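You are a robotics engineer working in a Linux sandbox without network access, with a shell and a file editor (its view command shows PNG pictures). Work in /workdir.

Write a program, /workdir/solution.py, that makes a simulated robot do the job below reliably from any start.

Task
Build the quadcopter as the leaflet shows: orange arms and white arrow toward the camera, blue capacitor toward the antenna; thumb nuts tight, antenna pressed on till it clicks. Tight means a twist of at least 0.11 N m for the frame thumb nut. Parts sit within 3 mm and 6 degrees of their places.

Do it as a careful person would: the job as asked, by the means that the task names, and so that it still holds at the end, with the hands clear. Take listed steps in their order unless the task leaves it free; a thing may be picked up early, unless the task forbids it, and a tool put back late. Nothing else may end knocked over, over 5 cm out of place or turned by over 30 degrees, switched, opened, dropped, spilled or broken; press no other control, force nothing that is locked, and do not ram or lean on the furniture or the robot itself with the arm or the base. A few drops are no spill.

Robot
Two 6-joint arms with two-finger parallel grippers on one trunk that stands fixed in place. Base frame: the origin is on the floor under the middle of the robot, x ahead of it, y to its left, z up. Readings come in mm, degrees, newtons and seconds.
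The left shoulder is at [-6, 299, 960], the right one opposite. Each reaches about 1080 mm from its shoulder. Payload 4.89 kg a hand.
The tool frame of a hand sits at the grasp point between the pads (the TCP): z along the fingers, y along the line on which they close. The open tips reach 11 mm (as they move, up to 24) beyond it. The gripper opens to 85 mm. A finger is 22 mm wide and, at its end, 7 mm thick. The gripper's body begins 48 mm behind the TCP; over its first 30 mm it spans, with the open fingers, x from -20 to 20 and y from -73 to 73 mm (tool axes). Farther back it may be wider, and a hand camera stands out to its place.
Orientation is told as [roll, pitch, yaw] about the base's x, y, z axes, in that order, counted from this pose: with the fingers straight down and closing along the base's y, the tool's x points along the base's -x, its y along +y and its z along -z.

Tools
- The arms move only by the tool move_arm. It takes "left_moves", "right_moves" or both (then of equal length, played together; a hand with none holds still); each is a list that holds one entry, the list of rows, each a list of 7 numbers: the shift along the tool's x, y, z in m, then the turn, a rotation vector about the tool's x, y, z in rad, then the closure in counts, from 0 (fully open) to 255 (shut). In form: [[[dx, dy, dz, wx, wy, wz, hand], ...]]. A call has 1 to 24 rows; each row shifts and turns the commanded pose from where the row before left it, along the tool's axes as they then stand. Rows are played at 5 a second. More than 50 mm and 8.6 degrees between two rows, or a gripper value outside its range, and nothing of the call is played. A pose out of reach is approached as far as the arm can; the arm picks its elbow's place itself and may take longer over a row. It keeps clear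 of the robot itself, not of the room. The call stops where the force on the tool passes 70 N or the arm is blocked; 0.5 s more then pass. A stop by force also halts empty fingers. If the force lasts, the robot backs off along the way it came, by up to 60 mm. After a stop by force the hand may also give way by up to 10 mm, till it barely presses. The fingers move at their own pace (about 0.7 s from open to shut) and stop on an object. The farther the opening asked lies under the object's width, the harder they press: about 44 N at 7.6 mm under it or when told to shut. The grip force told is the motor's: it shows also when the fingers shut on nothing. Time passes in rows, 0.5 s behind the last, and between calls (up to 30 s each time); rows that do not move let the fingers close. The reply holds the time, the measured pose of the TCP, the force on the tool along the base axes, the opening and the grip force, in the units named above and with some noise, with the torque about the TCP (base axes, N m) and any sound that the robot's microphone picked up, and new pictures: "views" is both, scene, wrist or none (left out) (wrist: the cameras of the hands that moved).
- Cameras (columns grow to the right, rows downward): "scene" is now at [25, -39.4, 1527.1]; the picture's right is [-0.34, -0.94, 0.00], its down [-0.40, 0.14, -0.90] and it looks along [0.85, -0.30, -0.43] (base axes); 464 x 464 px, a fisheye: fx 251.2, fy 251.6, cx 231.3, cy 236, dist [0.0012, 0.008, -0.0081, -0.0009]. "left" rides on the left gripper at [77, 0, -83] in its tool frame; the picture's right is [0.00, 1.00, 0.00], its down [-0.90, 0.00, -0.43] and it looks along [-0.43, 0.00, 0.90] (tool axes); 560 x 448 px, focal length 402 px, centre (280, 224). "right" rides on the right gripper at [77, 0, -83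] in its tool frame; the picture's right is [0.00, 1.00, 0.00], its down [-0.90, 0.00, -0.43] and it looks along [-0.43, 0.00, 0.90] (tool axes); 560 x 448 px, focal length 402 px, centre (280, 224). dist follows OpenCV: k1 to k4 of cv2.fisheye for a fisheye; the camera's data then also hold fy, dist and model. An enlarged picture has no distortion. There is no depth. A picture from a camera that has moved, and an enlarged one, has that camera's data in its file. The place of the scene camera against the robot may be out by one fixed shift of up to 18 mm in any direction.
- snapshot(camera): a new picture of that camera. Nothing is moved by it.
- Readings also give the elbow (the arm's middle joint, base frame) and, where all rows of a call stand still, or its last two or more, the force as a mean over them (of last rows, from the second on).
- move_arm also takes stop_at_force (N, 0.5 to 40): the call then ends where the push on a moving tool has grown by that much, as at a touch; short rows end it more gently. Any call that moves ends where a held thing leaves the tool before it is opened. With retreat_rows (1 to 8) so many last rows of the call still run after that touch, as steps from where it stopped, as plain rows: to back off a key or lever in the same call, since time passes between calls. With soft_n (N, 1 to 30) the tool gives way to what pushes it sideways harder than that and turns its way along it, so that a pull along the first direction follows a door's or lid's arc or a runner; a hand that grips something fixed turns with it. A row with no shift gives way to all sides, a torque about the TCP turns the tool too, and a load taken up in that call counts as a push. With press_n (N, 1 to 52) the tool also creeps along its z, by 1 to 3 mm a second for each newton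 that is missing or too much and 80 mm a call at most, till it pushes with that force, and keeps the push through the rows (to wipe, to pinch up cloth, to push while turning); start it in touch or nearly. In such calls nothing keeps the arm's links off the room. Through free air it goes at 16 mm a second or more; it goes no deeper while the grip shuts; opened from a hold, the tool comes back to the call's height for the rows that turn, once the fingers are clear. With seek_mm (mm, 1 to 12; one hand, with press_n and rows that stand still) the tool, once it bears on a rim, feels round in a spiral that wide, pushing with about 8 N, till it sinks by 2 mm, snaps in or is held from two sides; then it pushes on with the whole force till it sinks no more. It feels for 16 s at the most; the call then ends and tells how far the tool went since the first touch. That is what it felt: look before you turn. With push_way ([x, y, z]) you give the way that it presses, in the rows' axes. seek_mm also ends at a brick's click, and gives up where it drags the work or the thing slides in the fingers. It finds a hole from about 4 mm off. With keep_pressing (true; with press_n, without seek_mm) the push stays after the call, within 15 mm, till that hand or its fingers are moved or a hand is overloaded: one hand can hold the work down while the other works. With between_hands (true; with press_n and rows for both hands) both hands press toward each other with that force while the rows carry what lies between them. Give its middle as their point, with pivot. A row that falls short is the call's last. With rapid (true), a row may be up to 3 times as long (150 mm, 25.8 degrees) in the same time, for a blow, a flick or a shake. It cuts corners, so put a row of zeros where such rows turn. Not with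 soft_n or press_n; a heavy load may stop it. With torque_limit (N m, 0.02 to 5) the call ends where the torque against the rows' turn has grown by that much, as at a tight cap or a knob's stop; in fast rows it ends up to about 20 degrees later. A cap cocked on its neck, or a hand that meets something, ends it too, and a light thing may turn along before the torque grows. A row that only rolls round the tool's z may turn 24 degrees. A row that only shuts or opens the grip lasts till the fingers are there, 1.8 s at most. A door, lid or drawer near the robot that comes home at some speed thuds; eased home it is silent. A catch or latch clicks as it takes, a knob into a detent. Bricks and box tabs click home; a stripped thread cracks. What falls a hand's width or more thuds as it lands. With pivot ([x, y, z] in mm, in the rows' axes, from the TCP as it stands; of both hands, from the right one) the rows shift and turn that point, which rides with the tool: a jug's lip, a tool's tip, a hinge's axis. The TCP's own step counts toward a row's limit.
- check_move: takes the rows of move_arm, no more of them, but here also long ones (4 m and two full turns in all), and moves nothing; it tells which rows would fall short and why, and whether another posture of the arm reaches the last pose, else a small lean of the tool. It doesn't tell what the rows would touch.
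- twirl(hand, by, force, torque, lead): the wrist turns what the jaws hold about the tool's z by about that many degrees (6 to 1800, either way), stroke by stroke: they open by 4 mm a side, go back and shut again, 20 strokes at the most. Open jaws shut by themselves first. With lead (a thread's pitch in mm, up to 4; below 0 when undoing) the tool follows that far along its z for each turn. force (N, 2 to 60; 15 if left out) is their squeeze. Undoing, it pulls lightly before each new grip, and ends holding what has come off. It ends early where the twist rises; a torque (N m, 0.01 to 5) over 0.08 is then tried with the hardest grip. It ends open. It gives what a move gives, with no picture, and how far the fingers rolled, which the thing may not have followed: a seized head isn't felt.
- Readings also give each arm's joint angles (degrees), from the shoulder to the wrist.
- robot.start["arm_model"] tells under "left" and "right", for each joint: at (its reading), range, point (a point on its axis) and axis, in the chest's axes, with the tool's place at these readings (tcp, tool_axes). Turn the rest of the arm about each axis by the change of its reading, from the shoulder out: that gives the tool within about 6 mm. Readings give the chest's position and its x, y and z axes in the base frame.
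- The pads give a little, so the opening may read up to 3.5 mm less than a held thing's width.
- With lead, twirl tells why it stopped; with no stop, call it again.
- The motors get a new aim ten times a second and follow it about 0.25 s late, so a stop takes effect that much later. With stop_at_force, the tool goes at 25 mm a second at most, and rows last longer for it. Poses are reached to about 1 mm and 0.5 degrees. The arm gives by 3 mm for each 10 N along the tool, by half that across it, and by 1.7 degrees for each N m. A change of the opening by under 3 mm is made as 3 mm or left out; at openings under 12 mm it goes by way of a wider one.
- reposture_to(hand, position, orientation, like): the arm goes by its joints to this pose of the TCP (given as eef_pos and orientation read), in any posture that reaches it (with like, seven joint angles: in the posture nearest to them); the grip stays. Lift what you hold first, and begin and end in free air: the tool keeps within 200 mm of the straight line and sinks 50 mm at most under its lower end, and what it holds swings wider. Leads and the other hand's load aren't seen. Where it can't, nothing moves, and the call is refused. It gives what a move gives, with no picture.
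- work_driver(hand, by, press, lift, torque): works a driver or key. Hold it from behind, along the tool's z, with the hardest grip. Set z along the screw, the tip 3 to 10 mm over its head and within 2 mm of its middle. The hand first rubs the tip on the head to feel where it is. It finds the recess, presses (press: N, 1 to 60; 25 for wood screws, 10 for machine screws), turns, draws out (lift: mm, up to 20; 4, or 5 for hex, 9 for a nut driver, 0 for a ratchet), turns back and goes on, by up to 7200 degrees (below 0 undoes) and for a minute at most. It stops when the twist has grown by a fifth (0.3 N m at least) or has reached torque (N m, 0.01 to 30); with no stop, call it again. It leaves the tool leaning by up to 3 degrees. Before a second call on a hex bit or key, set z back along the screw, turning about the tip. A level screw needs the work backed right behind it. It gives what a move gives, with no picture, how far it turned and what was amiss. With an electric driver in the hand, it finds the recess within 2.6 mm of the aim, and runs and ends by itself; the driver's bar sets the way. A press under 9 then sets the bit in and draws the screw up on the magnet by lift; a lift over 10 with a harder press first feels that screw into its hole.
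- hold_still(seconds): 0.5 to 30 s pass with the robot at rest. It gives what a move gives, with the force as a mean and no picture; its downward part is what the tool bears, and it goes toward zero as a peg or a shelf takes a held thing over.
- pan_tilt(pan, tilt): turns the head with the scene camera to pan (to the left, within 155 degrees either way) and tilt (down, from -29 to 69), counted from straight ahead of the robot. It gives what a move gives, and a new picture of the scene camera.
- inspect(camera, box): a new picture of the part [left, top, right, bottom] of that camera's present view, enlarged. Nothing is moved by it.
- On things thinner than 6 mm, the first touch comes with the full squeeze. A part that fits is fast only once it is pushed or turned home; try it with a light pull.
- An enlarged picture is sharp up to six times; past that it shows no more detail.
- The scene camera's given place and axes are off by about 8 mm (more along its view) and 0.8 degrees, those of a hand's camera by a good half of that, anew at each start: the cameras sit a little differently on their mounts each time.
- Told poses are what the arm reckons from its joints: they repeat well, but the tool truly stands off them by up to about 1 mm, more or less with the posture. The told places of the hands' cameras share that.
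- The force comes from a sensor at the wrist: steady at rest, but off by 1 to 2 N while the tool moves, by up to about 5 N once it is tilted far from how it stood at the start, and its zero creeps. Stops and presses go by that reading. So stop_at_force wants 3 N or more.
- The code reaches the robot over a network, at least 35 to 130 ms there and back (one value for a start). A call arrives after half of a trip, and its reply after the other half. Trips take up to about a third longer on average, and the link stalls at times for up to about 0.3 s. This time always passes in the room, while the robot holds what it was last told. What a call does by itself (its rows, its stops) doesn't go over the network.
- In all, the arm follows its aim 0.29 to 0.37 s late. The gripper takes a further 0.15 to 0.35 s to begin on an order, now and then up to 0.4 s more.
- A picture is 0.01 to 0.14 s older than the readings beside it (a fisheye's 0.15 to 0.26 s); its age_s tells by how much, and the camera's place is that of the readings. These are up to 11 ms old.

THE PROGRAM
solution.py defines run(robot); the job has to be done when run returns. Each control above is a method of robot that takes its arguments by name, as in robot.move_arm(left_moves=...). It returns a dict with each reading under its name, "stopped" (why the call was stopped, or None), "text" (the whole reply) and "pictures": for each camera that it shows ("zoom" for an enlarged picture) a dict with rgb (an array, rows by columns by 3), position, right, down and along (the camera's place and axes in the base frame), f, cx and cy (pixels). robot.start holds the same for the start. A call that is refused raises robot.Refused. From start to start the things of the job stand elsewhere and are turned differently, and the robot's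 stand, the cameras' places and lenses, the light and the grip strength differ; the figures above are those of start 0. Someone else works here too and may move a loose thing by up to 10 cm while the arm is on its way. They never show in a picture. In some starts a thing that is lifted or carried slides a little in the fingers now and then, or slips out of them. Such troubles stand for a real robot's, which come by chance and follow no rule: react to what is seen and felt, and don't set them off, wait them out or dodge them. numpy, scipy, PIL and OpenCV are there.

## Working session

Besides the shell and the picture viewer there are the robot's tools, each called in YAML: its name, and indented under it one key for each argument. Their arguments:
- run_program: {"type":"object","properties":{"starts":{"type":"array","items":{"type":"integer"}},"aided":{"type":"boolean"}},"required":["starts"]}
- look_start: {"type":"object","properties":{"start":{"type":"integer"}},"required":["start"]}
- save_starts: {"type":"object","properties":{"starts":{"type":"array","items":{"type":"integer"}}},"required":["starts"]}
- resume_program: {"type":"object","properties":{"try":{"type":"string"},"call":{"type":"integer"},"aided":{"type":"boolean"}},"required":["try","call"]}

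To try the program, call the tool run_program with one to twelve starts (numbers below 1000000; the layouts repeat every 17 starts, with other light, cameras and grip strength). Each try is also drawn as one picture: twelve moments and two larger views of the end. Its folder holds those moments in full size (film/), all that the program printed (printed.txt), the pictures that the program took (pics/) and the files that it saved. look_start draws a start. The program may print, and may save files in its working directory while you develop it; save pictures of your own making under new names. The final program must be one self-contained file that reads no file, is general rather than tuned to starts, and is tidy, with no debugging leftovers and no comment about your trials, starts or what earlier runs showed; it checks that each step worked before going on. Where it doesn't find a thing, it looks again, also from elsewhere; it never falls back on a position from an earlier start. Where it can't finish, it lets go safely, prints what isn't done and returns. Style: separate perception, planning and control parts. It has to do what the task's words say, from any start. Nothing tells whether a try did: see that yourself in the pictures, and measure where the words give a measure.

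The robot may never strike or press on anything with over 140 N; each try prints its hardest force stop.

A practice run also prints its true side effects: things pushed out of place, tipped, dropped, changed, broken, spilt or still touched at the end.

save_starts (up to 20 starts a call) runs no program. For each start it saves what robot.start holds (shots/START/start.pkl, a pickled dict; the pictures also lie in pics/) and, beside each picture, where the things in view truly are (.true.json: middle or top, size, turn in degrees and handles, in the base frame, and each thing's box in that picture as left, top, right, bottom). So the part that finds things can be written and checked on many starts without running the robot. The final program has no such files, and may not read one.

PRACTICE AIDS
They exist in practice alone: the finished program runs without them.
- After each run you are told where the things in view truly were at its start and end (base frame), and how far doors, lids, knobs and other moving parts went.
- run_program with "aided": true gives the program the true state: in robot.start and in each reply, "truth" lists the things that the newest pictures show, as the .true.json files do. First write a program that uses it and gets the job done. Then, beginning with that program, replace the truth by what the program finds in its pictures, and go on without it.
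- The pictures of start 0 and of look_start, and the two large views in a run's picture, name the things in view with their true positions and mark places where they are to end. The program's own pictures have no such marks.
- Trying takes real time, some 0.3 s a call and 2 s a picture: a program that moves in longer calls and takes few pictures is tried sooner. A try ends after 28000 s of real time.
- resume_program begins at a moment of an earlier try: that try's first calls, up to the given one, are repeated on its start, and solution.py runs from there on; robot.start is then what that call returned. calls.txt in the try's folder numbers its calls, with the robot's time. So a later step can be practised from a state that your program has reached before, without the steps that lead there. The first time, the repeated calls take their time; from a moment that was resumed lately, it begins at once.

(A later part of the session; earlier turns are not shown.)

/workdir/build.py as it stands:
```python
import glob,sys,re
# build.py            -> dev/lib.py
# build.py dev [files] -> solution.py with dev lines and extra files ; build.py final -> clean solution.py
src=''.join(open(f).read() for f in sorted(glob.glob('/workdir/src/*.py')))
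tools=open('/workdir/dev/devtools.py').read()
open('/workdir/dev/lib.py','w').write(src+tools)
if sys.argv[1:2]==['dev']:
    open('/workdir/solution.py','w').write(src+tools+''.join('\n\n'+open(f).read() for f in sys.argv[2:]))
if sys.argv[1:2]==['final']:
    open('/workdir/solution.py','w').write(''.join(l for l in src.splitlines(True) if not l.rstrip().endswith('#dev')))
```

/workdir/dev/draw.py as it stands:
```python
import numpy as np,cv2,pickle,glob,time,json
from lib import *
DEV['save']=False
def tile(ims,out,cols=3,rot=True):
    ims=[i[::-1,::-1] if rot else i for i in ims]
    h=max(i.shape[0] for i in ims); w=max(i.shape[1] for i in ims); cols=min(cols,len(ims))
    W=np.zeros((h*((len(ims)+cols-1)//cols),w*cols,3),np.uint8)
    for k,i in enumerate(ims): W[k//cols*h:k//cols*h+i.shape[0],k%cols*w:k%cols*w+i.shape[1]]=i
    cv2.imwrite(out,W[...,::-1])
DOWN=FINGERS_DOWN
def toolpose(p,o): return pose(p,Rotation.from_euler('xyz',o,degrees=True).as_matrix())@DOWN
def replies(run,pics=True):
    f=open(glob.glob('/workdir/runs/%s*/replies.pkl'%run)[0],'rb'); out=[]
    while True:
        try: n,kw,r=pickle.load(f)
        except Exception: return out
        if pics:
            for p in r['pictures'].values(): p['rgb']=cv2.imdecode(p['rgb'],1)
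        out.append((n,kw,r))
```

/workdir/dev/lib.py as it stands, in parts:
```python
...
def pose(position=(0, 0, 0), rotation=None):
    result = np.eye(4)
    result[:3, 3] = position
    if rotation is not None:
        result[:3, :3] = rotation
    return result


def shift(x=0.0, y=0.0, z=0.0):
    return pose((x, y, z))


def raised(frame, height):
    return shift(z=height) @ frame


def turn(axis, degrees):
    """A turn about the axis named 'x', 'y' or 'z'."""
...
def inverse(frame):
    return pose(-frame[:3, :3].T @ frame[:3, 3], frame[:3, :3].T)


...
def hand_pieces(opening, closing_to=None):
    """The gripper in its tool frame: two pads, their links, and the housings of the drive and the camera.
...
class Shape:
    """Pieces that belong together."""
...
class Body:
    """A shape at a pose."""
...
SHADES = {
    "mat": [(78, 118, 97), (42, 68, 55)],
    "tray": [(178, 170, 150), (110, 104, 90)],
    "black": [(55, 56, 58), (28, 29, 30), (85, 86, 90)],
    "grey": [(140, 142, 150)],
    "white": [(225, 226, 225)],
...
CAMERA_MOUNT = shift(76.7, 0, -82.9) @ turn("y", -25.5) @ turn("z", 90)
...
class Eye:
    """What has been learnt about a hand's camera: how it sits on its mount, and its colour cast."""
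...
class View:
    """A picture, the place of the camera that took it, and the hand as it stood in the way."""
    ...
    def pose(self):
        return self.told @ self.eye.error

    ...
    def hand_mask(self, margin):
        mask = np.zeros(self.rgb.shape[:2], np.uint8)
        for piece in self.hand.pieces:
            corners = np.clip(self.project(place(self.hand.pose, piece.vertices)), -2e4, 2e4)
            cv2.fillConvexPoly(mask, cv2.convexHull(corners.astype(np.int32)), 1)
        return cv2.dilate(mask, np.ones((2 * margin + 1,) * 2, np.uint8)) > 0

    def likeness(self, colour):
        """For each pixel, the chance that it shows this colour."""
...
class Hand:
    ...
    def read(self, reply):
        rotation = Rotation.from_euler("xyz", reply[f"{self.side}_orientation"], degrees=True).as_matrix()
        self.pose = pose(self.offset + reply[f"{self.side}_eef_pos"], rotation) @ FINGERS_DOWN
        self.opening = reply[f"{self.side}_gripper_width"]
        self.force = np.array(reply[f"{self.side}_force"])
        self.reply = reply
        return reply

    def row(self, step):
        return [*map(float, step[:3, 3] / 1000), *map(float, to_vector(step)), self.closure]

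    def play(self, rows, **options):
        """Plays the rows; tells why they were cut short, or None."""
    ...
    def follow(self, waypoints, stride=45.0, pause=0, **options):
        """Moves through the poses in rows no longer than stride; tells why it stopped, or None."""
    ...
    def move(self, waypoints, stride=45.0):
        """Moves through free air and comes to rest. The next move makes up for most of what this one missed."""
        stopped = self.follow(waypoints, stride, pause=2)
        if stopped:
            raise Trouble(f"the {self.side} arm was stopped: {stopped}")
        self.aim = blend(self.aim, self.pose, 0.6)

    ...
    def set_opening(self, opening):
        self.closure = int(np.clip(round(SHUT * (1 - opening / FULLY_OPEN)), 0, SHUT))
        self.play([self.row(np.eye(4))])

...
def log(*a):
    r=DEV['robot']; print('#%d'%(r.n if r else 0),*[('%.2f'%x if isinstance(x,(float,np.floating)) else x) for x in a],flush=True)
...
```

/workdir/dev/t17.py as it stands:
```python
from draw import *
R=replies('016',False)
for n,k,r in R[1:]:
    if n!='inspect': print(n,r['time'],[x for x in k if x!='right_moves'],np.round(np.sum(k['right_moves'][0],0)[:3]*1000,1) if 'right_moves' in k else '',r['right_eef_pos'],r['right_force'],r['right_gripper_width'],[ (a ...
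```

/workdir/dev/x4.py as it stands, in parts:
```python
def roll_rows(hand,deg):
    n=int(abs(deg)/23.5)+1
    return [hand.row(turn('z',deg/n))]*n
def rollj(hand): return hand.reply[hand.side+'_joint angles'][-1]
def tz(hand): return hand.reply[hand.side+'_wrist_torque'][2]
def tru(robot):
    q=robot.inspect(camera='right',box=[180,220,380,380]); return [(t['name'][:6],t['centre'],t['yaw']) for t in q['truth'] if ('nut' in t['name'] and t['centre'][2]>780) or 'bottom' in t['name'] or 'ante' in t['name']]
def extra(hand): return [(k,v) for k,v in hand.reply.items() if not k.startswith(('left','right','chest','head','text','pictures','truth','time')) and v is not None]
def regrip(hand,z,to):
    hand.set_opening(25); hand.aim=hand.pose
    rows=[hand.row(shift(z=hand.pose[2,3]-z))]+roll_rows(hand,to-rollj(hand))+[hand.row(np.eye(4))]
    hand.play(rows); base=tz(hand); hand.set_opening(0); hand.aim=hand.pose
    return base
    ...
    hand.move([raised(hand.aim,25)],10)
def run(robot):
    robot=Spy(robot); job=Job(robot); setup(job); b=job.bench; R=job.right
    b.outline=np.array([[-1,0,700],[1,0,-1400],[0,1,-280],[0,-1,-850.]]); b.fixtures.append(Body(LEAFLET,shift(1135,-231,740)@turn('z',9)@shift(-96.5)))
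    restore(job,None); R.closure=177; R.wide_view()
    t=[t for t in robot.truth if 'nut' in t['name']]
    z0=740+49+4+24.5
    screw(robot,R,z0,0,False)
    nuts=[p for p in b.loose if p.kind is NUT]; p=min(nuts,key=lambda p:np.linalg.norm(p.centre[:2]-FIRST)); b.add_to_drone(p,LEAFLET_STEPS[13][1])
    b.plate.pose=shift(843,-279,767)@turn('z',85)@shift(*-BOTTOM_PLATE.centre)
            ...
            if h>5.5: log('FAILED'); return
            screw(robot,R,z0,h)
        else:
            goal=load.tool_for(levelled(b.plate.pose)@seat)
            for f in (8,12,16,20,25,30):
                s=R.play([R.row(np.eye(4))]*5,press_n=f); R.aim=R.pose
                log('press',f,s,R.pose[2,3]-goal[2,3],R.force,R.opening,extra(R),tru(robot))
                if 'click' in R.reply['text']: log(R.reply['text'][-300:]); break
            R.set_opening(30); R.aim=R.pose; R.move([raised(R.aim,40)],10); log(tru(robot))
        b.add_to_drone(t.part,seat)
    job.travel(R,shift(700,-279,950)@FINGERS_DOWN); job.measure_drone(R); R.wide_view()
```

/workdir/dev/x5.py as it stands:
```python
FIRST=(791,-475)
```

```bash
cd /workdir && sed -i "s/if n!='inspect'/if 'time' in r/" dev/t17.py && python3 dev/t17.py
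```

```text
move_arm 782.9 [] [0. 0. 0.] [825.4, -237.2, 819.3] [0.0, -0.1, -0.5] 26.0 []
move_arm 784.1 [] [0.  0.  1.9] [825.3, -237.3, 817.4] [0.3, 0.3, 0.3] 26.0 []
move_arm 785.4 [] [0. 0. 0.] [825.3, -237.3, 817.5] [0.2, 0.4, 0.5] 17.2 []
move_arm 786.5 ['press_n'] [0. 0. 0.] [825.4, -237.2, 817.4] [-1.4, -1.1, 7.5] 16.8 []
hold_still 787.6 ['seconds']  [825.4, -237.2, 817.4] [-1.5, -1.2, 7.4] 16.8 []
hold_still 788.7 ['seconds']  [825.4, -237.2, 817.4] [-1.3, -1.0, 7.2] 16.8 []
move_arm 790.0 ['press_n'] [0. 0. 0.] [825.5, -237.2, 817.4] [-1.9, -0.4, 7.8] 16.8 []
hold_still 791.1 ['seconds']  [825.5, -237.2, 817.4] [-2.2, -0.4, 8.0] 16.8 []
hold_still 792.2 ['seconds']  [825.6, -237.1, 817.4] [-1.9, -0.6, 7.9] 16.8 []
move_arm 793.3 ['press_n'] [0. 0. 0.] [825.6, -237.1, 817.4] [-1.8, -0.5, 7.4] 17.2 []
hold_still 794.4 ['seconds']  [825.7, -237.1, 817.4] [-1.6, -0.7, 7.2] 17.2 []
hold_still 795.5 ['seconds']  [825.7, -237.1, 817.4] [-1.4, -0.5, 7.4] 17.2 []
move_arm 796.5 ['press_n'] [0. 0. 0.] [825.8, -237.1, 817.4] [-1.6, -0.1, 7.4] 17.2 []
hold_still 797.6 ['seconds']  [825.9, -237.1, 817.5] [-1.6, -0.2, 7.1] 17.2 []
hold_still 798.7 ['seconds']  [825.9, -237.0, 817.5] [-1.6, -0.4, 7.5] 17.2 []
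move_arm 800.0 ['press_n'] [0. 0. 0.] [825.9, -237.0, 817.4] [-2.0, -0.9, 7.8] 17.2 []
hold_still 801.0 ['seconds']  [826.0, -237.0, 817.4] [-2.1, -0.7, 7.6] 17.2 []
hold_still 802.1 ['seconds']  [826.0, -237.0, 817.4] [-1.8, -0.8, 7.6] 17.2 []
move_arm 803.2 ['press_n'] [0. 0. 0.] [826.0, -237.0, 817.4] [0.3, -0.8, 9.1] 17.2 []
hold_still 804.3 ['seconds']  [826.0, -237.0, 817.4] [0.3, -0.7, 8.9] 17.2 []
hold_still 805.4 ['seconds']  [826.0, -237.0, 817.4] [0.3, -0.6, 9.1] 17.2 []
move_arm 807.1 [] [0. 0. 0.] [826.0, -236.9, 817.3] [0.0, 0.2, 0.1] 25.2 []
move_arm 808.9 [] [  0.2   0.1 -25. ] [825.3, -237.2, 837.6] [0.3, 0.1, -0.3] 25.2 []
hold_still 810.0 ['seconds']  [825.3, -237.2, 837.5] [0.3, 0.2, -0.4] 25.2 []
```

```bash
cd /workdir && python3 - <<'E'
s=open('dev/x4.py').read()
a=s.index('def regrip'); b=s.index('def run(robot)')
s=s[:a]+'''def regrip(hand,z,to,held=True):
    rows=[hand.row(shift(z=-1.5))]*held; hand.closure=180
    rows+=[hand.row(np.eye(4))]+roll_rows(hand,to-rollj(hand))+[hand.row(np.eye(4))]
    hand.play(rows); log('   open',hand.pose[2,3]-z,hand.force,tz(hand))
    rows=[hand.row(shift(z=hand.pose[2,3]-z)),hand.row(np.eye(4))]; hand.closure=255
    hand.play(rows+[hand.row(np.eye(4))]); hand.aim=hand.pose; log('   shut',hand.pose[2,3]-z,hand.force,tz(hand))
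def screw(robot,hand,z_seat,h,run_down=True):
    turned=0
    for k in range(10 if run_down else 0):
        r0=rollj(hand); s=hand.play([hand.row(shift(z=2.2))]+roll_rows(hand,165-r0),torque_limit=0.09); turned+=rollj(hand)-r0
        log('stroke',k,s,round(turned),'z',hand.pose[2,3]-z_seat,hand.pose[:2,3].round(1),hand.force,tz(hand),hand.opening,extra(hand),tru(robot) if k%2 or s else '')
        if s and turned>1200: break
        regrip(hand,z_seat+max(h-turned/360*0.7,0),-165)
    regrip(hand,z_seat,min(rollj(hand),60),run_down)
    r0=rollj(hand); s=hand.play([hand.row(shift(z=2.2))]+[hand.row(turn('z',3))]*23,torque_limit=0.2)
    log('final',s,rollj(hand)-r0,'z',hand.pose[2,3]-z_seat,hand.force,tz(hand),hand.opening,extra(hand),tru(robot))
    hand.play([hand.row(turn('z',2))]*2); log(' more',tz(hand),hand.force,tru(robot))
    hand.play([hand.row(shift(z=-2))]); hand.set_opening(25); hand.aim=hand.pose; log(' end',tz(hand),hand.pose[2,3]-z_seat)
    hand.follow([raised(hand.aim,25)],10); log(' up',hand.pose[2,3]-z_seat); hand.aim=hand.pose
'''+s[b:]
s=s.replace("R.move([raised(R.aim,40)],10); log(tru(robot))","log('open',R.pose[2,3]-goal[2,3],R.force); R.follow([raised(R.aim,40)],10); log(R.pose[2,3]-goal[2,3],tru(robot)); R.aim=R.pose")
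open('dev/x4.py','w').write(s)
E
python3 build.py dev dev/state_in.py dev/x1.py dev/x5.py dev/x4.py
```

```text
(no output)
```

resume_program:
  try: "014_start0"
  call: 369
  aided: true

```text
start 0: the program ran to its end; ended at 1255 s after 244 calls; force stops 0; side effects: none; picture: runs/017_start0/film.png
truly, at the start (base frame, mm): bottom plate middle [908.0, -248.0, 767.0], turned 100.0 degrees; orange motor arm middle [727.0, 145.0, 763.0], turned 55.0 degrees; standoff middle [761.0, -511.0, 758.0], turned 23.0 degrees; orange motor arm middle [883.0, -1.0, 769.0], turned -91.0 degrees; standoff middle [860.0, -616.0, 758.0], turned 143.0 degrees; teal motor arm middle [833.0, 0.0, 769.0], turned -91.0 degrees; standoff middle [736.0, -604.0, 754.0], turned 167.0 degrees; teal motor arm middle [933.0, -2.0, 769.0], turned -91.0 degrees; standoff middle [802.0, -575.0, 758.0], turned 1.0 degrees; clamp plate middle [781.0, -703.0, 770.0], turned -147.0 degrees; speed controller board middle [885.0, -487.0, 749.0], turned -90.0 degrees; nose camera middle [811.0, 126.0, 757.0], turned -91.0 degrees; top plate middle [866.0, -691.0, 755.0], turned -2.0 degrees; frame thumb nut middle [791.0, -475.0, 750.0], turned -90.0 degrees; frame thumb nut middle [897.0, -588.0, 750.0], turned 162.0 degrees; tail antenna middle [897.0, 129.0, 780.0], turned -91.0 degrees
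truly, at the end (base frame, mm): bottom plate middle [846.0, -277.0, 767.0], turned 75.0 degrees; orange motor arm middle [917.0, -217.0, 765.0], turned 34.0 degrees; orange motor arm middle [808.0, -193.0, 765.0], turned 124.0 degrees; teal motor arm middle [888.0, -347.0, 765.0], turned -57.0 degrees; teal motor arm middle [779.0, -324.0, 765.0], turned -146.0 degrees; standoff middle [820.0, -296.0, 772.0], turned 61.0 degrees; clamp plate middle [848.0, -270.0, 768.0], turned -104.0 degrees; speed controller board middle [846.0, -278.0, 766.0], turned 75.0 degrees; flight controller board middle [847.0, -270.0, 773.0], turned 75.0 degrees; top plate middle [847.0, -270.0, 788.0], turned 76.0 degrees; frame thumb nut middle [819.0, -296.0, 795.0], turned 81.0 degrees; frame thumb nut middle [860.0, -306.0, 795.0], turned -141.0 degrees; frame thumb nut middle [876.0, -244.0, 795.0], turned -162.0 degrees; tail antenna middle [827.0, -350.0, 791.0], turned -123.0 degrees; plate tray middle [861.0, -585.0, 748.0], turned -90.0 degrees; arm tray middle [851.0, 37.0, 747.0], turned -91.0 degrees
 -0.3  0.4]
#213  shut 17.50 [0.13 -0.30 -0.59 | -0.16 -0.20 0.20] [-0.7 -0.4  0.7]
#215  held 17.50 [-0.62 -0.50 0.50 | -0.42 0.19 0.23] [-0.39  0.15  0.41] [-0.13] 0.94 150.40 [-1.3 -0.5 -0.9]
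#217  drone (846.49 -270.02 740.12 y75.11 l0.43) [-1.61 -0.98 0.08 | 0.00 -0.09 -2.35] 0.79 1392.86
#220  hover drone [0.33 -0.48 -0.10 | 0.16 0.01 -0.07] 0.77 723.99 part [-0.30 0.03 0.06 | -0.11 0.04 0.06] 0.93 140.76
#220    miss [0.81 0.09 0.12 | 0.41 0.29 0.18] [ 0.2   0.49 -0.09]
#222    lined up 1 [-0.29  0.  ]
#222    miss [-0.22 -0.01 0.70 | -0.11 0.39 0.18]
#223  feel 5 False at 5.20 [0.84 0.24 5.30 | 0.32 -0.01 -0.37] [ 0.2 -0.9  1.9]
#224  feel 2.50 False at 2.10 [0.12 0.47 2.13 | 0.41 0.29 -0.32] [-1.1 -0.5 -0.4]
#225  feel -4 True at 1.00 [0.25 0.37 1.05 | 0.41 0.19 -0.32] [-0.8 -0.4  0.7]
#227 press 8 None 0.80 [-3.7 -0.7  6.3] 17.50 [] [('bottom', [844.0, -277.0, 767.0], 75.0), ('frame ', [833.0, -234.0, 795.0], -137.0), ('frame ', [857.0, -306.0, 795.0], -141.0), ('tail a', [825.0, -349.0, 792.0], -121.0)]
#229 press 12 None 0.30 [-3.3 -1.6  9. ] 17.50 [] [('bottom', [844.0, -277.0, 767.0], 75.0), ('frame ', [834.0, -234.0, 795.0], -137.0), ('frame ', [858.0, -306.0, 795.0], -141.0), ('tail a', [826.0, -349.0, 792.0], -122.0)]
#231 press 16 None -1.00 [-3.2 -1.  12.2] 17.50 [('heard', 'snap')] [('bottom', [844.0, -277.0, 767.0], 75.0), ('frame ', [834.0, -234.0, 795.0], -137.0), ('frame ', [858.0, -306.0, 795.0], -141.0), ('tail a', [827.0, -349.0, 791.0], -122.0)]
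#233 press 20 None -1.00 [-7.4 -0.1 18.1] 17.50 [] [('bottom', [844.0, -277.0, 767.0], 75.0), ('frame ', [834.0, -234.0, 795.0], -137.0), ('frame ', [858.0, -306.0, 795.0], -141.0), ('tail a', [827.0, -349.0, 791.0], -122.0)]
#235 press 25 None -1.10 [-11.9  -1.7  21.8] 17.50 [] [('bottom', [844.0, -277.0, 767.0], 75.0), ('frame ', [834.0, -234.0, 795.0], -137.0), ('frame ', [858.0, -306.0, 795.0], -141.0), ('tail a', [828.0, -349.0, 791.0], -123.0)]
#237 press 30 None -1.40 [-13.3  -1.6  25.5] 17.50 [] [('bottom', [844.0, -277.0, 767.0], 75.0), ('frame ', [834.0, -234.0, 795.0], -137.0), ('frame ', [858.0, -306.0, 795.0], -141.0), ('tail a', [828.0, -349.0, 791.0], -123.0)]
#238 open -1.40 [-1.5 -0.8  0.2]
#241 24.40 [('bottom', [846.0, -277.0, 767.0], 75.0), ('frame ', [835.0, -234.0, 795.0], -136.0), ('frame ', [860.0, -306.0, 795.0], -141.0), ('tail a', [827.0, -350.0, 791.0], -123.0)]
#243  drone (848.46 -270.23 739.72 y75.51 l0.24) [-0.03 -1.47 -0.32 | 0.04 -0.04 0.48] 0.78 858.66
```

```bash
cd /workdir && grep -v -e truth -e "^#[0-9]*  down" -e "  shut 1" -e miss runs/017_start0/printed.txt | sed "s/'bottom', //; s/'frame ', //g; s/, ('tail a', \[897.0, 129.0, 780.0\], -91.0)//; s/\.0\b//g" | cut -c1-230
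```

```text
#2    open 1.87 [ 0.1 -0.4 -0.5] -0.03
#3    shut -0.13 [ 0.3 -0.2  0. ] 0.00
#5 final stopped in row 5 (right hand): the torque grew by the amount asked; the commanded pose is now the measured one 10.10 z -0.13 [ 0.8 -0.5  0.5] -0.11 16.80 [('stopped', 'stopped in row 5 (right hand): the torque grew by the
#7  more 0.12 [1.  0.3 0.2] [([842, -279, 767], 83), ([826, -237, 795], -129)]
#9  end -0.03 1.67
#10  up 27.17
#10 === step 14 thumb nut
#10 plan right True 2.62 (897.00 -588.00 744.05 y-105.00 l0.00) (861.78 -305.29 788.50 y-5.00 l0.00)
#15 take thumb nut (897.37 -588.49 743.97 y-105.42 l0.01) 0.95 142.74 grip [0.00 0.00 -27.52 | 0.00 0.00 0.00] 2.62
#20  held 17.20 [0.04 0.10 0.02 | 0.03 0.02 0.00] [0.05 0.08 0.02] [-0.04] 0.99 51.41 [ 0.4 -0.3 -0.2]
#22  drone (843.40 -271.11 740.10 y83.05 l0.10) [0.44 0.29 0.60 | -0.09 0.05 -1.95] 0.88 889.50
#25  hover drone [-0.16 0.32 -0.01 | -0.02 -0.01 0.07] 0.93 194.65 part [-0.14 -0.12 0.01 | -0.03 0.00 0.00] 0.98 50.01
#26    lined up 0 [-0.16  0.17]
#27  feel 3 False at 3.92 [0.26 -0.19 3.85 | -0.07 0.13 0.16] [ 0.2 -1.   1.7]
#28  feel 2.50 False at 3.92 [0.26 -0.19 3.85 | -0.07 0.13 0.16] [ 0.7 -1.   3. ]
#29  feel -4 True at 3.92 [0.26 -0.19 3.85 | -0.07 0.13 0.16] [ 1.  -0.9  1.4]
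#30 stroke 0 None 160 z 2.80 [ 859.3 -305.7] [-3.1  0.5  5.2] -0.01 17.20 [] 
#31    open -1.10 [ 0.7 -0.2  0. ] 0.00
#32    shut 0.20 [0.5 0.4 0. ] -0.02
#34 stroke 1 None 489 z 2.90 [ 860.1 -305.5] [-0.2 -0.4  2.5] 0.00 18.00 [] [([842, -279, 767], 83), ([826, -237, 795], -129), ([860, -306, 798], 134)]
#35    open -0.36 [ 0.  -0.3 -0.6] -0.02
#36    shut -0.26 [ 0.3 -1.2  0.2] -0.03
#37 stroke 2 None 819 z 2.00 [ 860.  -305.3] [ 0.6 -0.6  1.6] -0.01 18.50 [] 
#38    open -0.42 [ 0.  -0.1 -0.4] -0.01
#39    shut 0.68 [0.4 0.2 0.2] 0.00
#41 stroke 3 None 1149 z 2.40 [ 860.3 -305.1] [-0.7 -0.7  3.2] 0.00 16.80 [] [([842, -279, 767], 83), ([826, -237, 795], -129), ([860, -306, 797], -166)]
#42    open 0.72 [ 0.3 -0.4 -0.1] -0.05
#43    shut 0.02 [0.4 0.2 0.1] -0.03
#44 stroke 4 None 1479 z 0.80 [ 860.6 -305.3] [-0.4 -0.2  3.3] 0.00 18.00 [] 
#45    open -0.34 [-0.2 -0.2 -0.1] -0.03
#46    shut -0.24 [-0.5 -0.9 -0.1] -0.03
#48 stroke 5 None 1808 z 0.20 [ 860.3 -305.5] [0.1 0.1 1.8] -0.01 18.50 [] [([842, -279, 767], 83), ([826, -237, 795], -129), ([860, -306, 796], -105)]
#49    open -0.50 [-0.3 -0.9 -0.3] -0.03
#50    shut 0.80 [ 0.1 -1.1 -0.3] -0.04
#51 stroke 6 None 2138 z 0.30 [ 859.9 -305.3] [ 0.2 -1.   3.7] 0.04 17.20 [] 
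#52    open -0.10 [-0.3 -0.3 -0.5] 0.00
#53    shut 0.10 [-0.2 -1.1  0. ] -0.01
#55 stroke 7 stopped in row 4 (right hand): the torque grew by the amount asked; the commanded pose is now the measured one 2183 z -0.20 [ 860.  -305.6] [-0.2 -0.1 -0.2] -0.08 17.20 [('stopped', 'stopped in row 4 (right hand): the
#56    open 1.10 [ 0.1 -0.5 -0.3] -0.03
#57    shut 0.10 [ 0.1 -0.2  0.3] -0.02
#59 final stopped in row 11 (right hand): the torque grew by the amount asked; the commanded pose is now the measured one 26.00 z 0.10 [-0.5  0.4  0. ] -0.20 16.80 [('stopped', 'stopped in row 11 (right hand): the torque grew by t
#61  more 0.11 [ 0.   0.5 -0.3] [([843, -278, 767], 80), ([829, -235, 795], -132), ([860, -305, 795], -136)]
#63  end -0.02 2.10
#64  up 26.90
#64 === step 15 thumb nut
#64 plan right False 6.04 (985.00 -580.00 740.05 y0.00 l0.00) (800.00 -590.00 744.02 y-30.00 l0.00)
#69 take thumb nut (985.63 -579.75 740.05 y-0.08 l0.01) 0.98 127.15 grip [1.35 0.00 -28.24 | 0.00 -15.00 0.00] 6.04
#74  held 18.00 [-0.02 0.18 -0.46 | -0.02 0.03 -0.01] [-0.    0.19 -0.46] [-0.05] 1.00 53.05 [-1.  -0.1 -0.8]
#77  set True [0.06 -0.05 0.11 | -0.22 0.14 -0.03] [-0.6  0.3  1. ]
#79 plan right True 0.00 (799.94 -589.90 743.89 y-29.91 l0.25) (867.66 -241.94 789.11 y8.12 l0.12)
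#84 take thumb nut (799.81 -590.03 743.89 y-29.81 l0.24) 0.96 144.16 grip [0.00 0.00 -27.52 | 0.00 0.00 0.00] 0.00
#89  held 18.00 [-0.42 0.08 0.06 | 0.02 0.03 -0.01] [-0.4   0.07  0.06] [-0.1] 0.99 56.45 [-0.7 -0.3 -0.3]
#91  drone (845.69 -270.57 739.44 y80.18 l0.31) [0.98 -2.53 -0.66 | -0.20 -0.00 -2.94] 0.74 742.36
#94  hover drone [0.69 -0.05 0.11 | 0.04 -0.01 0.01] 0.90 200.96 part [-0.14 -0.10 0.01 | -0.01 0.01 -0.01] 0.99 53.96
#100    lined up 5 [-0.19 -0.12]
#101  feel 3 True at 4.51 [0.03 -0.28 4.42 | 0.07 0.23 0.11] [ 0.3 -0.3  0.8]
#102 stroke 0 None 168 z 2.47 [ 872.  -241.7] [0.  0.2 3.8] 0.00 17.20 [] 
#103    open -1.61 [-0.4 -0.5  0.1] -0.03
#104    shut -0.61 [-0.1 -0.2  0.3] -0.02
#106 stroke 1 None 498 z 2.87 [ 872.1 -241.8] [ 0.5 -0.7  2. ] -0.01 18.00 [] [([844, -277, 767], 80), ([830, -235, 795], -132), ([872, -242, 798], 97)]
#107    open -0.67 [ 0.4 -0.1 -0.2] -0.03
#108    shut 0.63 [ 0.  -0.4  0.4] -0.04
#109 stroke 2 None 828 z 3.37 [ 871.8 -241.8] [ 0.3 -1.   3.8] 0.00 18.50 [] 
#110    open 0.17 [ 0.1 -0.2 -0.2] -0.03
#111    shut 0.27 [ 0.  -0.5 -0.1] -0.02
#113 stroke 3 None 1158 z 2.37 [ 872.1 -241.7] [-0.1 -0.5  3.8] -0.02 16.80 [] [([844, -277, 767], 80), ([830, -235, 795], -132), ([872, -242, 797], 153)]
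#114    open -0.28 [ 0.4 -0.4  0.4] -0.01
#115    shut -0.18 [ 0.5 -0.1  0.5] -0.02
#116 stroke 4 None 1488 z 1.37 [ 872.  -242.1] [ 0.1 -0.2  3.2] -0.01 18.00 [] 
#117    open 0.36 [0.1 0.2 0.2] -0.03
#118    shut -0.74 [-0.1  0.   0.2] -0.03
#120 stroke 5 None 1819 z 0.07 [ 872.3 -241.7] [ 0.6 -0.3  3.5] 0.01 18.50 [] [([844, -277, 767], 80), ([831, -235, 795], -132), ([872, -242, 795], -146)]
#121    open 0.10 [-0.1 -0.1 -0.5] -0.03
#122    shut 0.10 [ 0.1  0.2 -0.1] -0.03
#123 stroke 6 None 2149 z 0.17 [ 872.2 -241.8] [-0.7  0.   4.2] 0.04 17.20 [] 
#124    open -0.26 [-0.6 -0.7  0.3] -0.02
#125    shut -0.26 [ 0.  -0.9  0.4] -0.02
#127 stroke 7 stopped in row 4 (right hand): the torque grew by the amount asked; the commanded pose is now the measured one 2187 z -0.13 [ 872.4 -241.9] [ 0.2 -0.5  0.2] -0.12 17.20 [('stopped', 'stopped in row 4 (right hand): th
#128    open 0.87 [ 0.3  0.2 -0.6] -0.04
#129    shut 0.07 [ 0.  -0.2 -0.4] -0.01
#131 final stopped in row 7 (right hand): the torque grew by the amount asked; the commanded pose is now the measured one 16.20 z -0.03 [-0.5 -0.1  0.3] -0.15 16.80 [('stopped', 'stopped in row 7 (right hand): the torque grew by t
#133  more 0.16 [-0.1 -0.1  0.1] [([843, -276, 767], 78), ([831, -233, 795], -134), ([872, -242, 795], -160)]
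#135  end -0.02 1.67
#136  up 26.77
#136 === step 16 thumb nut
#136 plan right False 7.39 (1038.00 -538.00 740.05 y-15.00 l0.00) (860.00 -395.00 740.02 y15.00 l0.00)
#141 take thumb nut (1038.76 -538.57 740.29 y-14.75 l0.01) 1.00 151.01 grip [12.26 0.00 -31.73 | 0.00 -30.00 0.00] 7.39
#146  held 16.80 [0.05 -0.27 -0.09 | 0.01 -0.00 -0.01] [ 0.04 -0.28 -0.09] [0.09] 0.99 50.00 [-0.7 -1.4 -0.7]
#149  set True [0.09 -0.26 -0.30 | 0.09 0.10 0.12] [-1.  -0.5  1. ]
#151 plan right True 0.00 (859.81 -395.36 740.21 y-15.15 l0.10) (819.49 -297.79 788.46 y5.19 l0.27)
#156 take thumb nut (860.22 -395.89 739.66 y-15.10 l0.10) 0.87 131.52 grip [0.00 0.00 -27.52 | 0.00 0.00 0.00] 0.00
#161  held 18.50 [-0.44 0.08 0.10 | 0.18 0.02 -0.01] [-0.43 -0.01  0.1 ] [0.05] 0.97 60.26 [ 0.1 -0.1 -0.6]
#163  drone (845.92 -268.60 739.76 y77.57 l0.30) [1.28 0.16 0.21 | -0.02 0.04 -2.62] 0.76 977.18
#166  hover drone [0.36 0.11 0.27 | -0.14 0.03 -0.11] 0.83 465.67 part [0.11 -0.02 0.00 | 0.03 0.00 -0.01] 0.97 57.58
#167    lined up 0 [-0.08  0.08]
#168  feel 3 False at 3.46 [0.12 -0.39 3.57 | 0.00 0.40 -0.04] [-0.2 -0.7  3. ]
#169  feel 2.50 False at 3.46 [0.12 -0.39 3.57 | 0.00 0.40 -0.04] [ 0.  -0.6  3.3]
#170  feel -4 True at 3.46 [0.12 -0.39 3.57 | 0.00 0.40 -0.04] [ 0.5 -0.5  1.5]
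#171 stroke 0 None 167 z 2.94 [ 817.7 -295.2] [ 0.3 -0.8  3.4] 0.01 18.50 [] 
#172    open -0.60 [-0.1  0.   0.1] -0.01
#173    shut -0.30 [ 0.  -0.6  0.4] 0.00
#175 stroke 1 None 497 z 2.14 [ 818.  -294.9] [-0.2 -0.8  2.8] 0.00 18.00 [] [([843, -276, 767], 78), ([831, -233, 795], -134), ([818, -295, 798], -19), ([859, -304, 795], -139)]
#176    open 0.15 [ 0.4  0.2 -0.3] -0.01
#177    shut 0.05 [ 0.4  0.4 -0.2] 0.00
#178 stroke 2 None 827 z 1.84 [ 817.4 -295.2] [-0.9 -0.6  3.8] 0.01 17.20 [] 
#179    open -0.01 [-0.2  0.1 -0.5] -0.01
#180    shut -0.01 [-0.1  0.7  0.1] -0.01
#182 stroke 3 None 1156 z 1.04 [ 818.2 -295.2] [-1.   0.2  3.6] 0.01 18.00 [] [([843, -276, 767], 78), ([831, -233, 795], -134), ([817, -296, 797], 45), ([858, -305, 795], -139)]
#183    open -0.37 [ 0.5  0.  -0.1] -0.06
#184    shut -0.27 [ 0.3 -0.4  0.3] -0.06
#185 stroke 4 None 1486 z 0.44 [ 818.1 -295.6] [-0.2  0.   2.6] 0.01 18.00 [] 
#186    open 0.17 [ 0.2 -0.1  0.3] -0.03
#187    shut 0.27 [0.1 0.  0.4] -0.03
#189 stroke 5 None 1817 z 0.14 [ 818.  -295.6] [-0.6  0.   3.8] -0.01 16.80 [] [([843, -276, 767], 78), ([831, -233, 795], -134), ([818, -296, 796], 104), ([859, -305, 795], -139)]
#190    open -0.56 [-0.3 -0.2  0.3] -0.02
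#191    shut 0.74 [-0.4  0.   0.2] -0.04
#192 stroke 6 None 2146 z 0.14 [ 817.6 -295.2] [-1.6 -0.1  4.2] 0.01 18.00 [] 
#193    open -0.26 [-0.4 -0.1 -0.2] -0.02
#194    shut -0.26 [-0.8  0.   0.3] -0.02
#196 stroke 7 stopped in row 4 (right hand): the torque grew by the amount asked; the commanded pose is now the measured one 2178 z -0.36 [ 817.9 -295.3] [ 0.8 -0.3 -0.3] -0.15 17.20 [('stopped', 'stopped in row 4 (right hand): th
#197    open 0.94 [ 0.1  0.  -0.2] -0.02
#198    shut 0.04 [-0.4  0.1 -0.2] -0.02
#200 final stopped in row 4 (right hand): the torque grew by the amount asked; the commanded pose is now the measured one 3.30 z 0.04 [ 0.5 -0.2 -0.1] -0.16 17.20 [('stopped', 'stopped in row 4 (right hand): the torque grew by the
#202  more 0.10 [-0.8  0.   0.3] [([844, -277, 767], 75), ([834, -234, 795], -137), ([817, -296, 795], 81), ([858, -306, 795], -141)]
#204  end 0.00 1.74
#205  up 26.84
#205 === step 17 antenna
#205 plan right True 2.86 (897.00 129.00 744.00 y30.00 l0.00) (827.97 -348.23 755.15 y2.45 l0.44)
#210 take antenna (897.97 128.91 743.83 y29.70 l0.21) 0.92 326.35 grip [12.26 0.00 -77.23 | 0.00 -30.00 0.00] 2.86
#215  held 17.50 [-0.62 -0.50 0.50 | -0.42 0.19 0.23] [-0.39  0.15  0.41] [-0.13] 0.94 150.40 [-1.3 -0.5 -0.9]
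#217  drone (846.49 -270.02 740.12 y75.11 l0.43) [-1.61 -0.98 0.08 | 0.00 -0.09 -2.35] 0.79 1392.86
#220  hover drone [0.33 -0.48 -0.10 | 0.16 0.01 -0.07] 0.77 723.99 part [-0.30 0.03 0.06 | -0.11 0.04 0.06] 0.93 140.76
#222    lined up 1 [-0.29  0.  ]
#223  feel 5 False at 5.20 [0.84 0.24 5.30 | 0.32 -0.01 -0.37] [ 0.2 -0.9  1.9]
#224  feel 2.50 False at 2.10 [0.12 0.47 2.13 | 0.41 0.29 -0.32] [-1.1 -0.5 -0.4]
#225  feel -4 True at 1.00 [0.25 0.37 1.05 | 0.41 0.19 -0.32] [-0.8 -0.4  0.7]
#227 press 8 None 0.80 [-3.7 -0.7  6.3] 17.50 [] [([844, -277, 767], 75), ([833, -234, 795], -137), ([857, -306, 795], -141), ('tail a', [825, -349, 792], -121)]
#229 press 12 None 0.30 [-3.3 -1.6  9. ] 17.50 [] [([844, -277, 767], 75), ([834, -234, 795], -137), ([858, -306, 795], -141), ('tail a', [826, -349, 792], -122)]
#231 press 16 None -1.00 [-3.2 -1.  12.2] 17.50 [('heard', 'snap')] [([844, -277, 767], 75), ([834, -234, 795], -137), ([858, -306, 795], -141), ('tail a', [827, -349, 791], -122)]
#233 press 20 None -1.00 [-7.4 -0.1 18.1] 17.50 [] [([844, -277, 767], 75), ([834, -234, 795], -137), ([858, -306, 795], -141), ('tail a', [827, -349, 791], -122)]
#235 press 25 None -1.10 [-11.9  -1.7  21.8] 17.50 [] [([844, -277, 767], 75), ([834, -234, 795], -137), ([858, -306, 795], -141), ('tail a', [828, -349, 791], -123)]
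#237 press 30 None -1.40 [-13.3  -1.6  25.5] 17.50 [] [([844, -277, 767], 75), ([834, -234, 795], -137), ([858, -306, 795], -141), ('tail a', [828, -349, 791], -123)]
#238 open -1.40 [-1.5 -0.8  0.2]
#241 24.40 [([846, -277, 767], 75), ([835, -234, 795], -136), ([860, -306, 795], -141), ('tail a', [827, -350, 791], -123)]
#243  drone (848.46 -270.23 739.72 y75.51 l0.24) [-0.03 -1.47 -0.32 | 0.04 -0.04 0.48] 0.78 858.66
```

```bash
cd /workdir
cat > dev/sv.py <<'E'
from draw import *
def picture(f):
    p=json.load(open(f+'.json')); p['rgb']=cv2.imread(f+'.png')[...,::-1].copy(); return p
def survey_views(s):
    d=glob.glob('/workdir/runs/00[45]_start%d'%s)[0]; eyes={'left':Eye(),'right':Eye()}; vs=[]
    for n in ('001_left','013_right','002_right'):
        p=picture(d+'/pics/'+n); e=eyes[n[4:]]
        if n!='002_right':
            rgb=p['rgb'].reshape(-1,3).astype(float); m=(rgb[:,1]>1.15*rgb[:,0])&(rgb[:,1]>rgb[:,2])&(rgb[:,1]>50)
            g=np.array(SHADES['mat'][0])/np.median(rgb[m],0); e.gains=g/g[1]
        v=View(p,e,None); v.hand=Body(Shape(hand_pieces(85.2)[:4]),v.told@inverse(CAMERA_MOUNT)); vs.append(v)
    return vs,json.load(open(d+'/truth.json'))
E
cat > dev/t18.py <<'E'
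from sv import *
import sys
ims=[]
PAL={n:s[0] for n,s in SHADES.items()}; PAL.update(black=(0,0,0),green=(0,255,0),blue=(0,0,255),grey=(128,128,255),steel=(255,200,255),white=(255,255,255),crimson=(255,0,200),red=(255,0,0))
for s in map(int,sys.argv[1:]):
    vs,T=survey_views(s)
    for v in (vs[0],vs[2]):
        v.likeness('mat'); names=list(v._likeness); L=np.stack([v._likeness[n] for n in names]); 
        im=np.array([PAL[n] for n in names],np.uint8)[L.argmax(0)]; im[L.max(0)<0.35]=(0,255,255); im[v.hand_mask(6)]//=2
        ims+=[np.clip(v.rgb,0,255).astype(np.uint8)[:,50:510],im[:,50:510]]
tile(ims,'/workdir/pics/a.png',4)
E
python3 dev/t18.py 1 6 11 14
```

```text
(no output)
```

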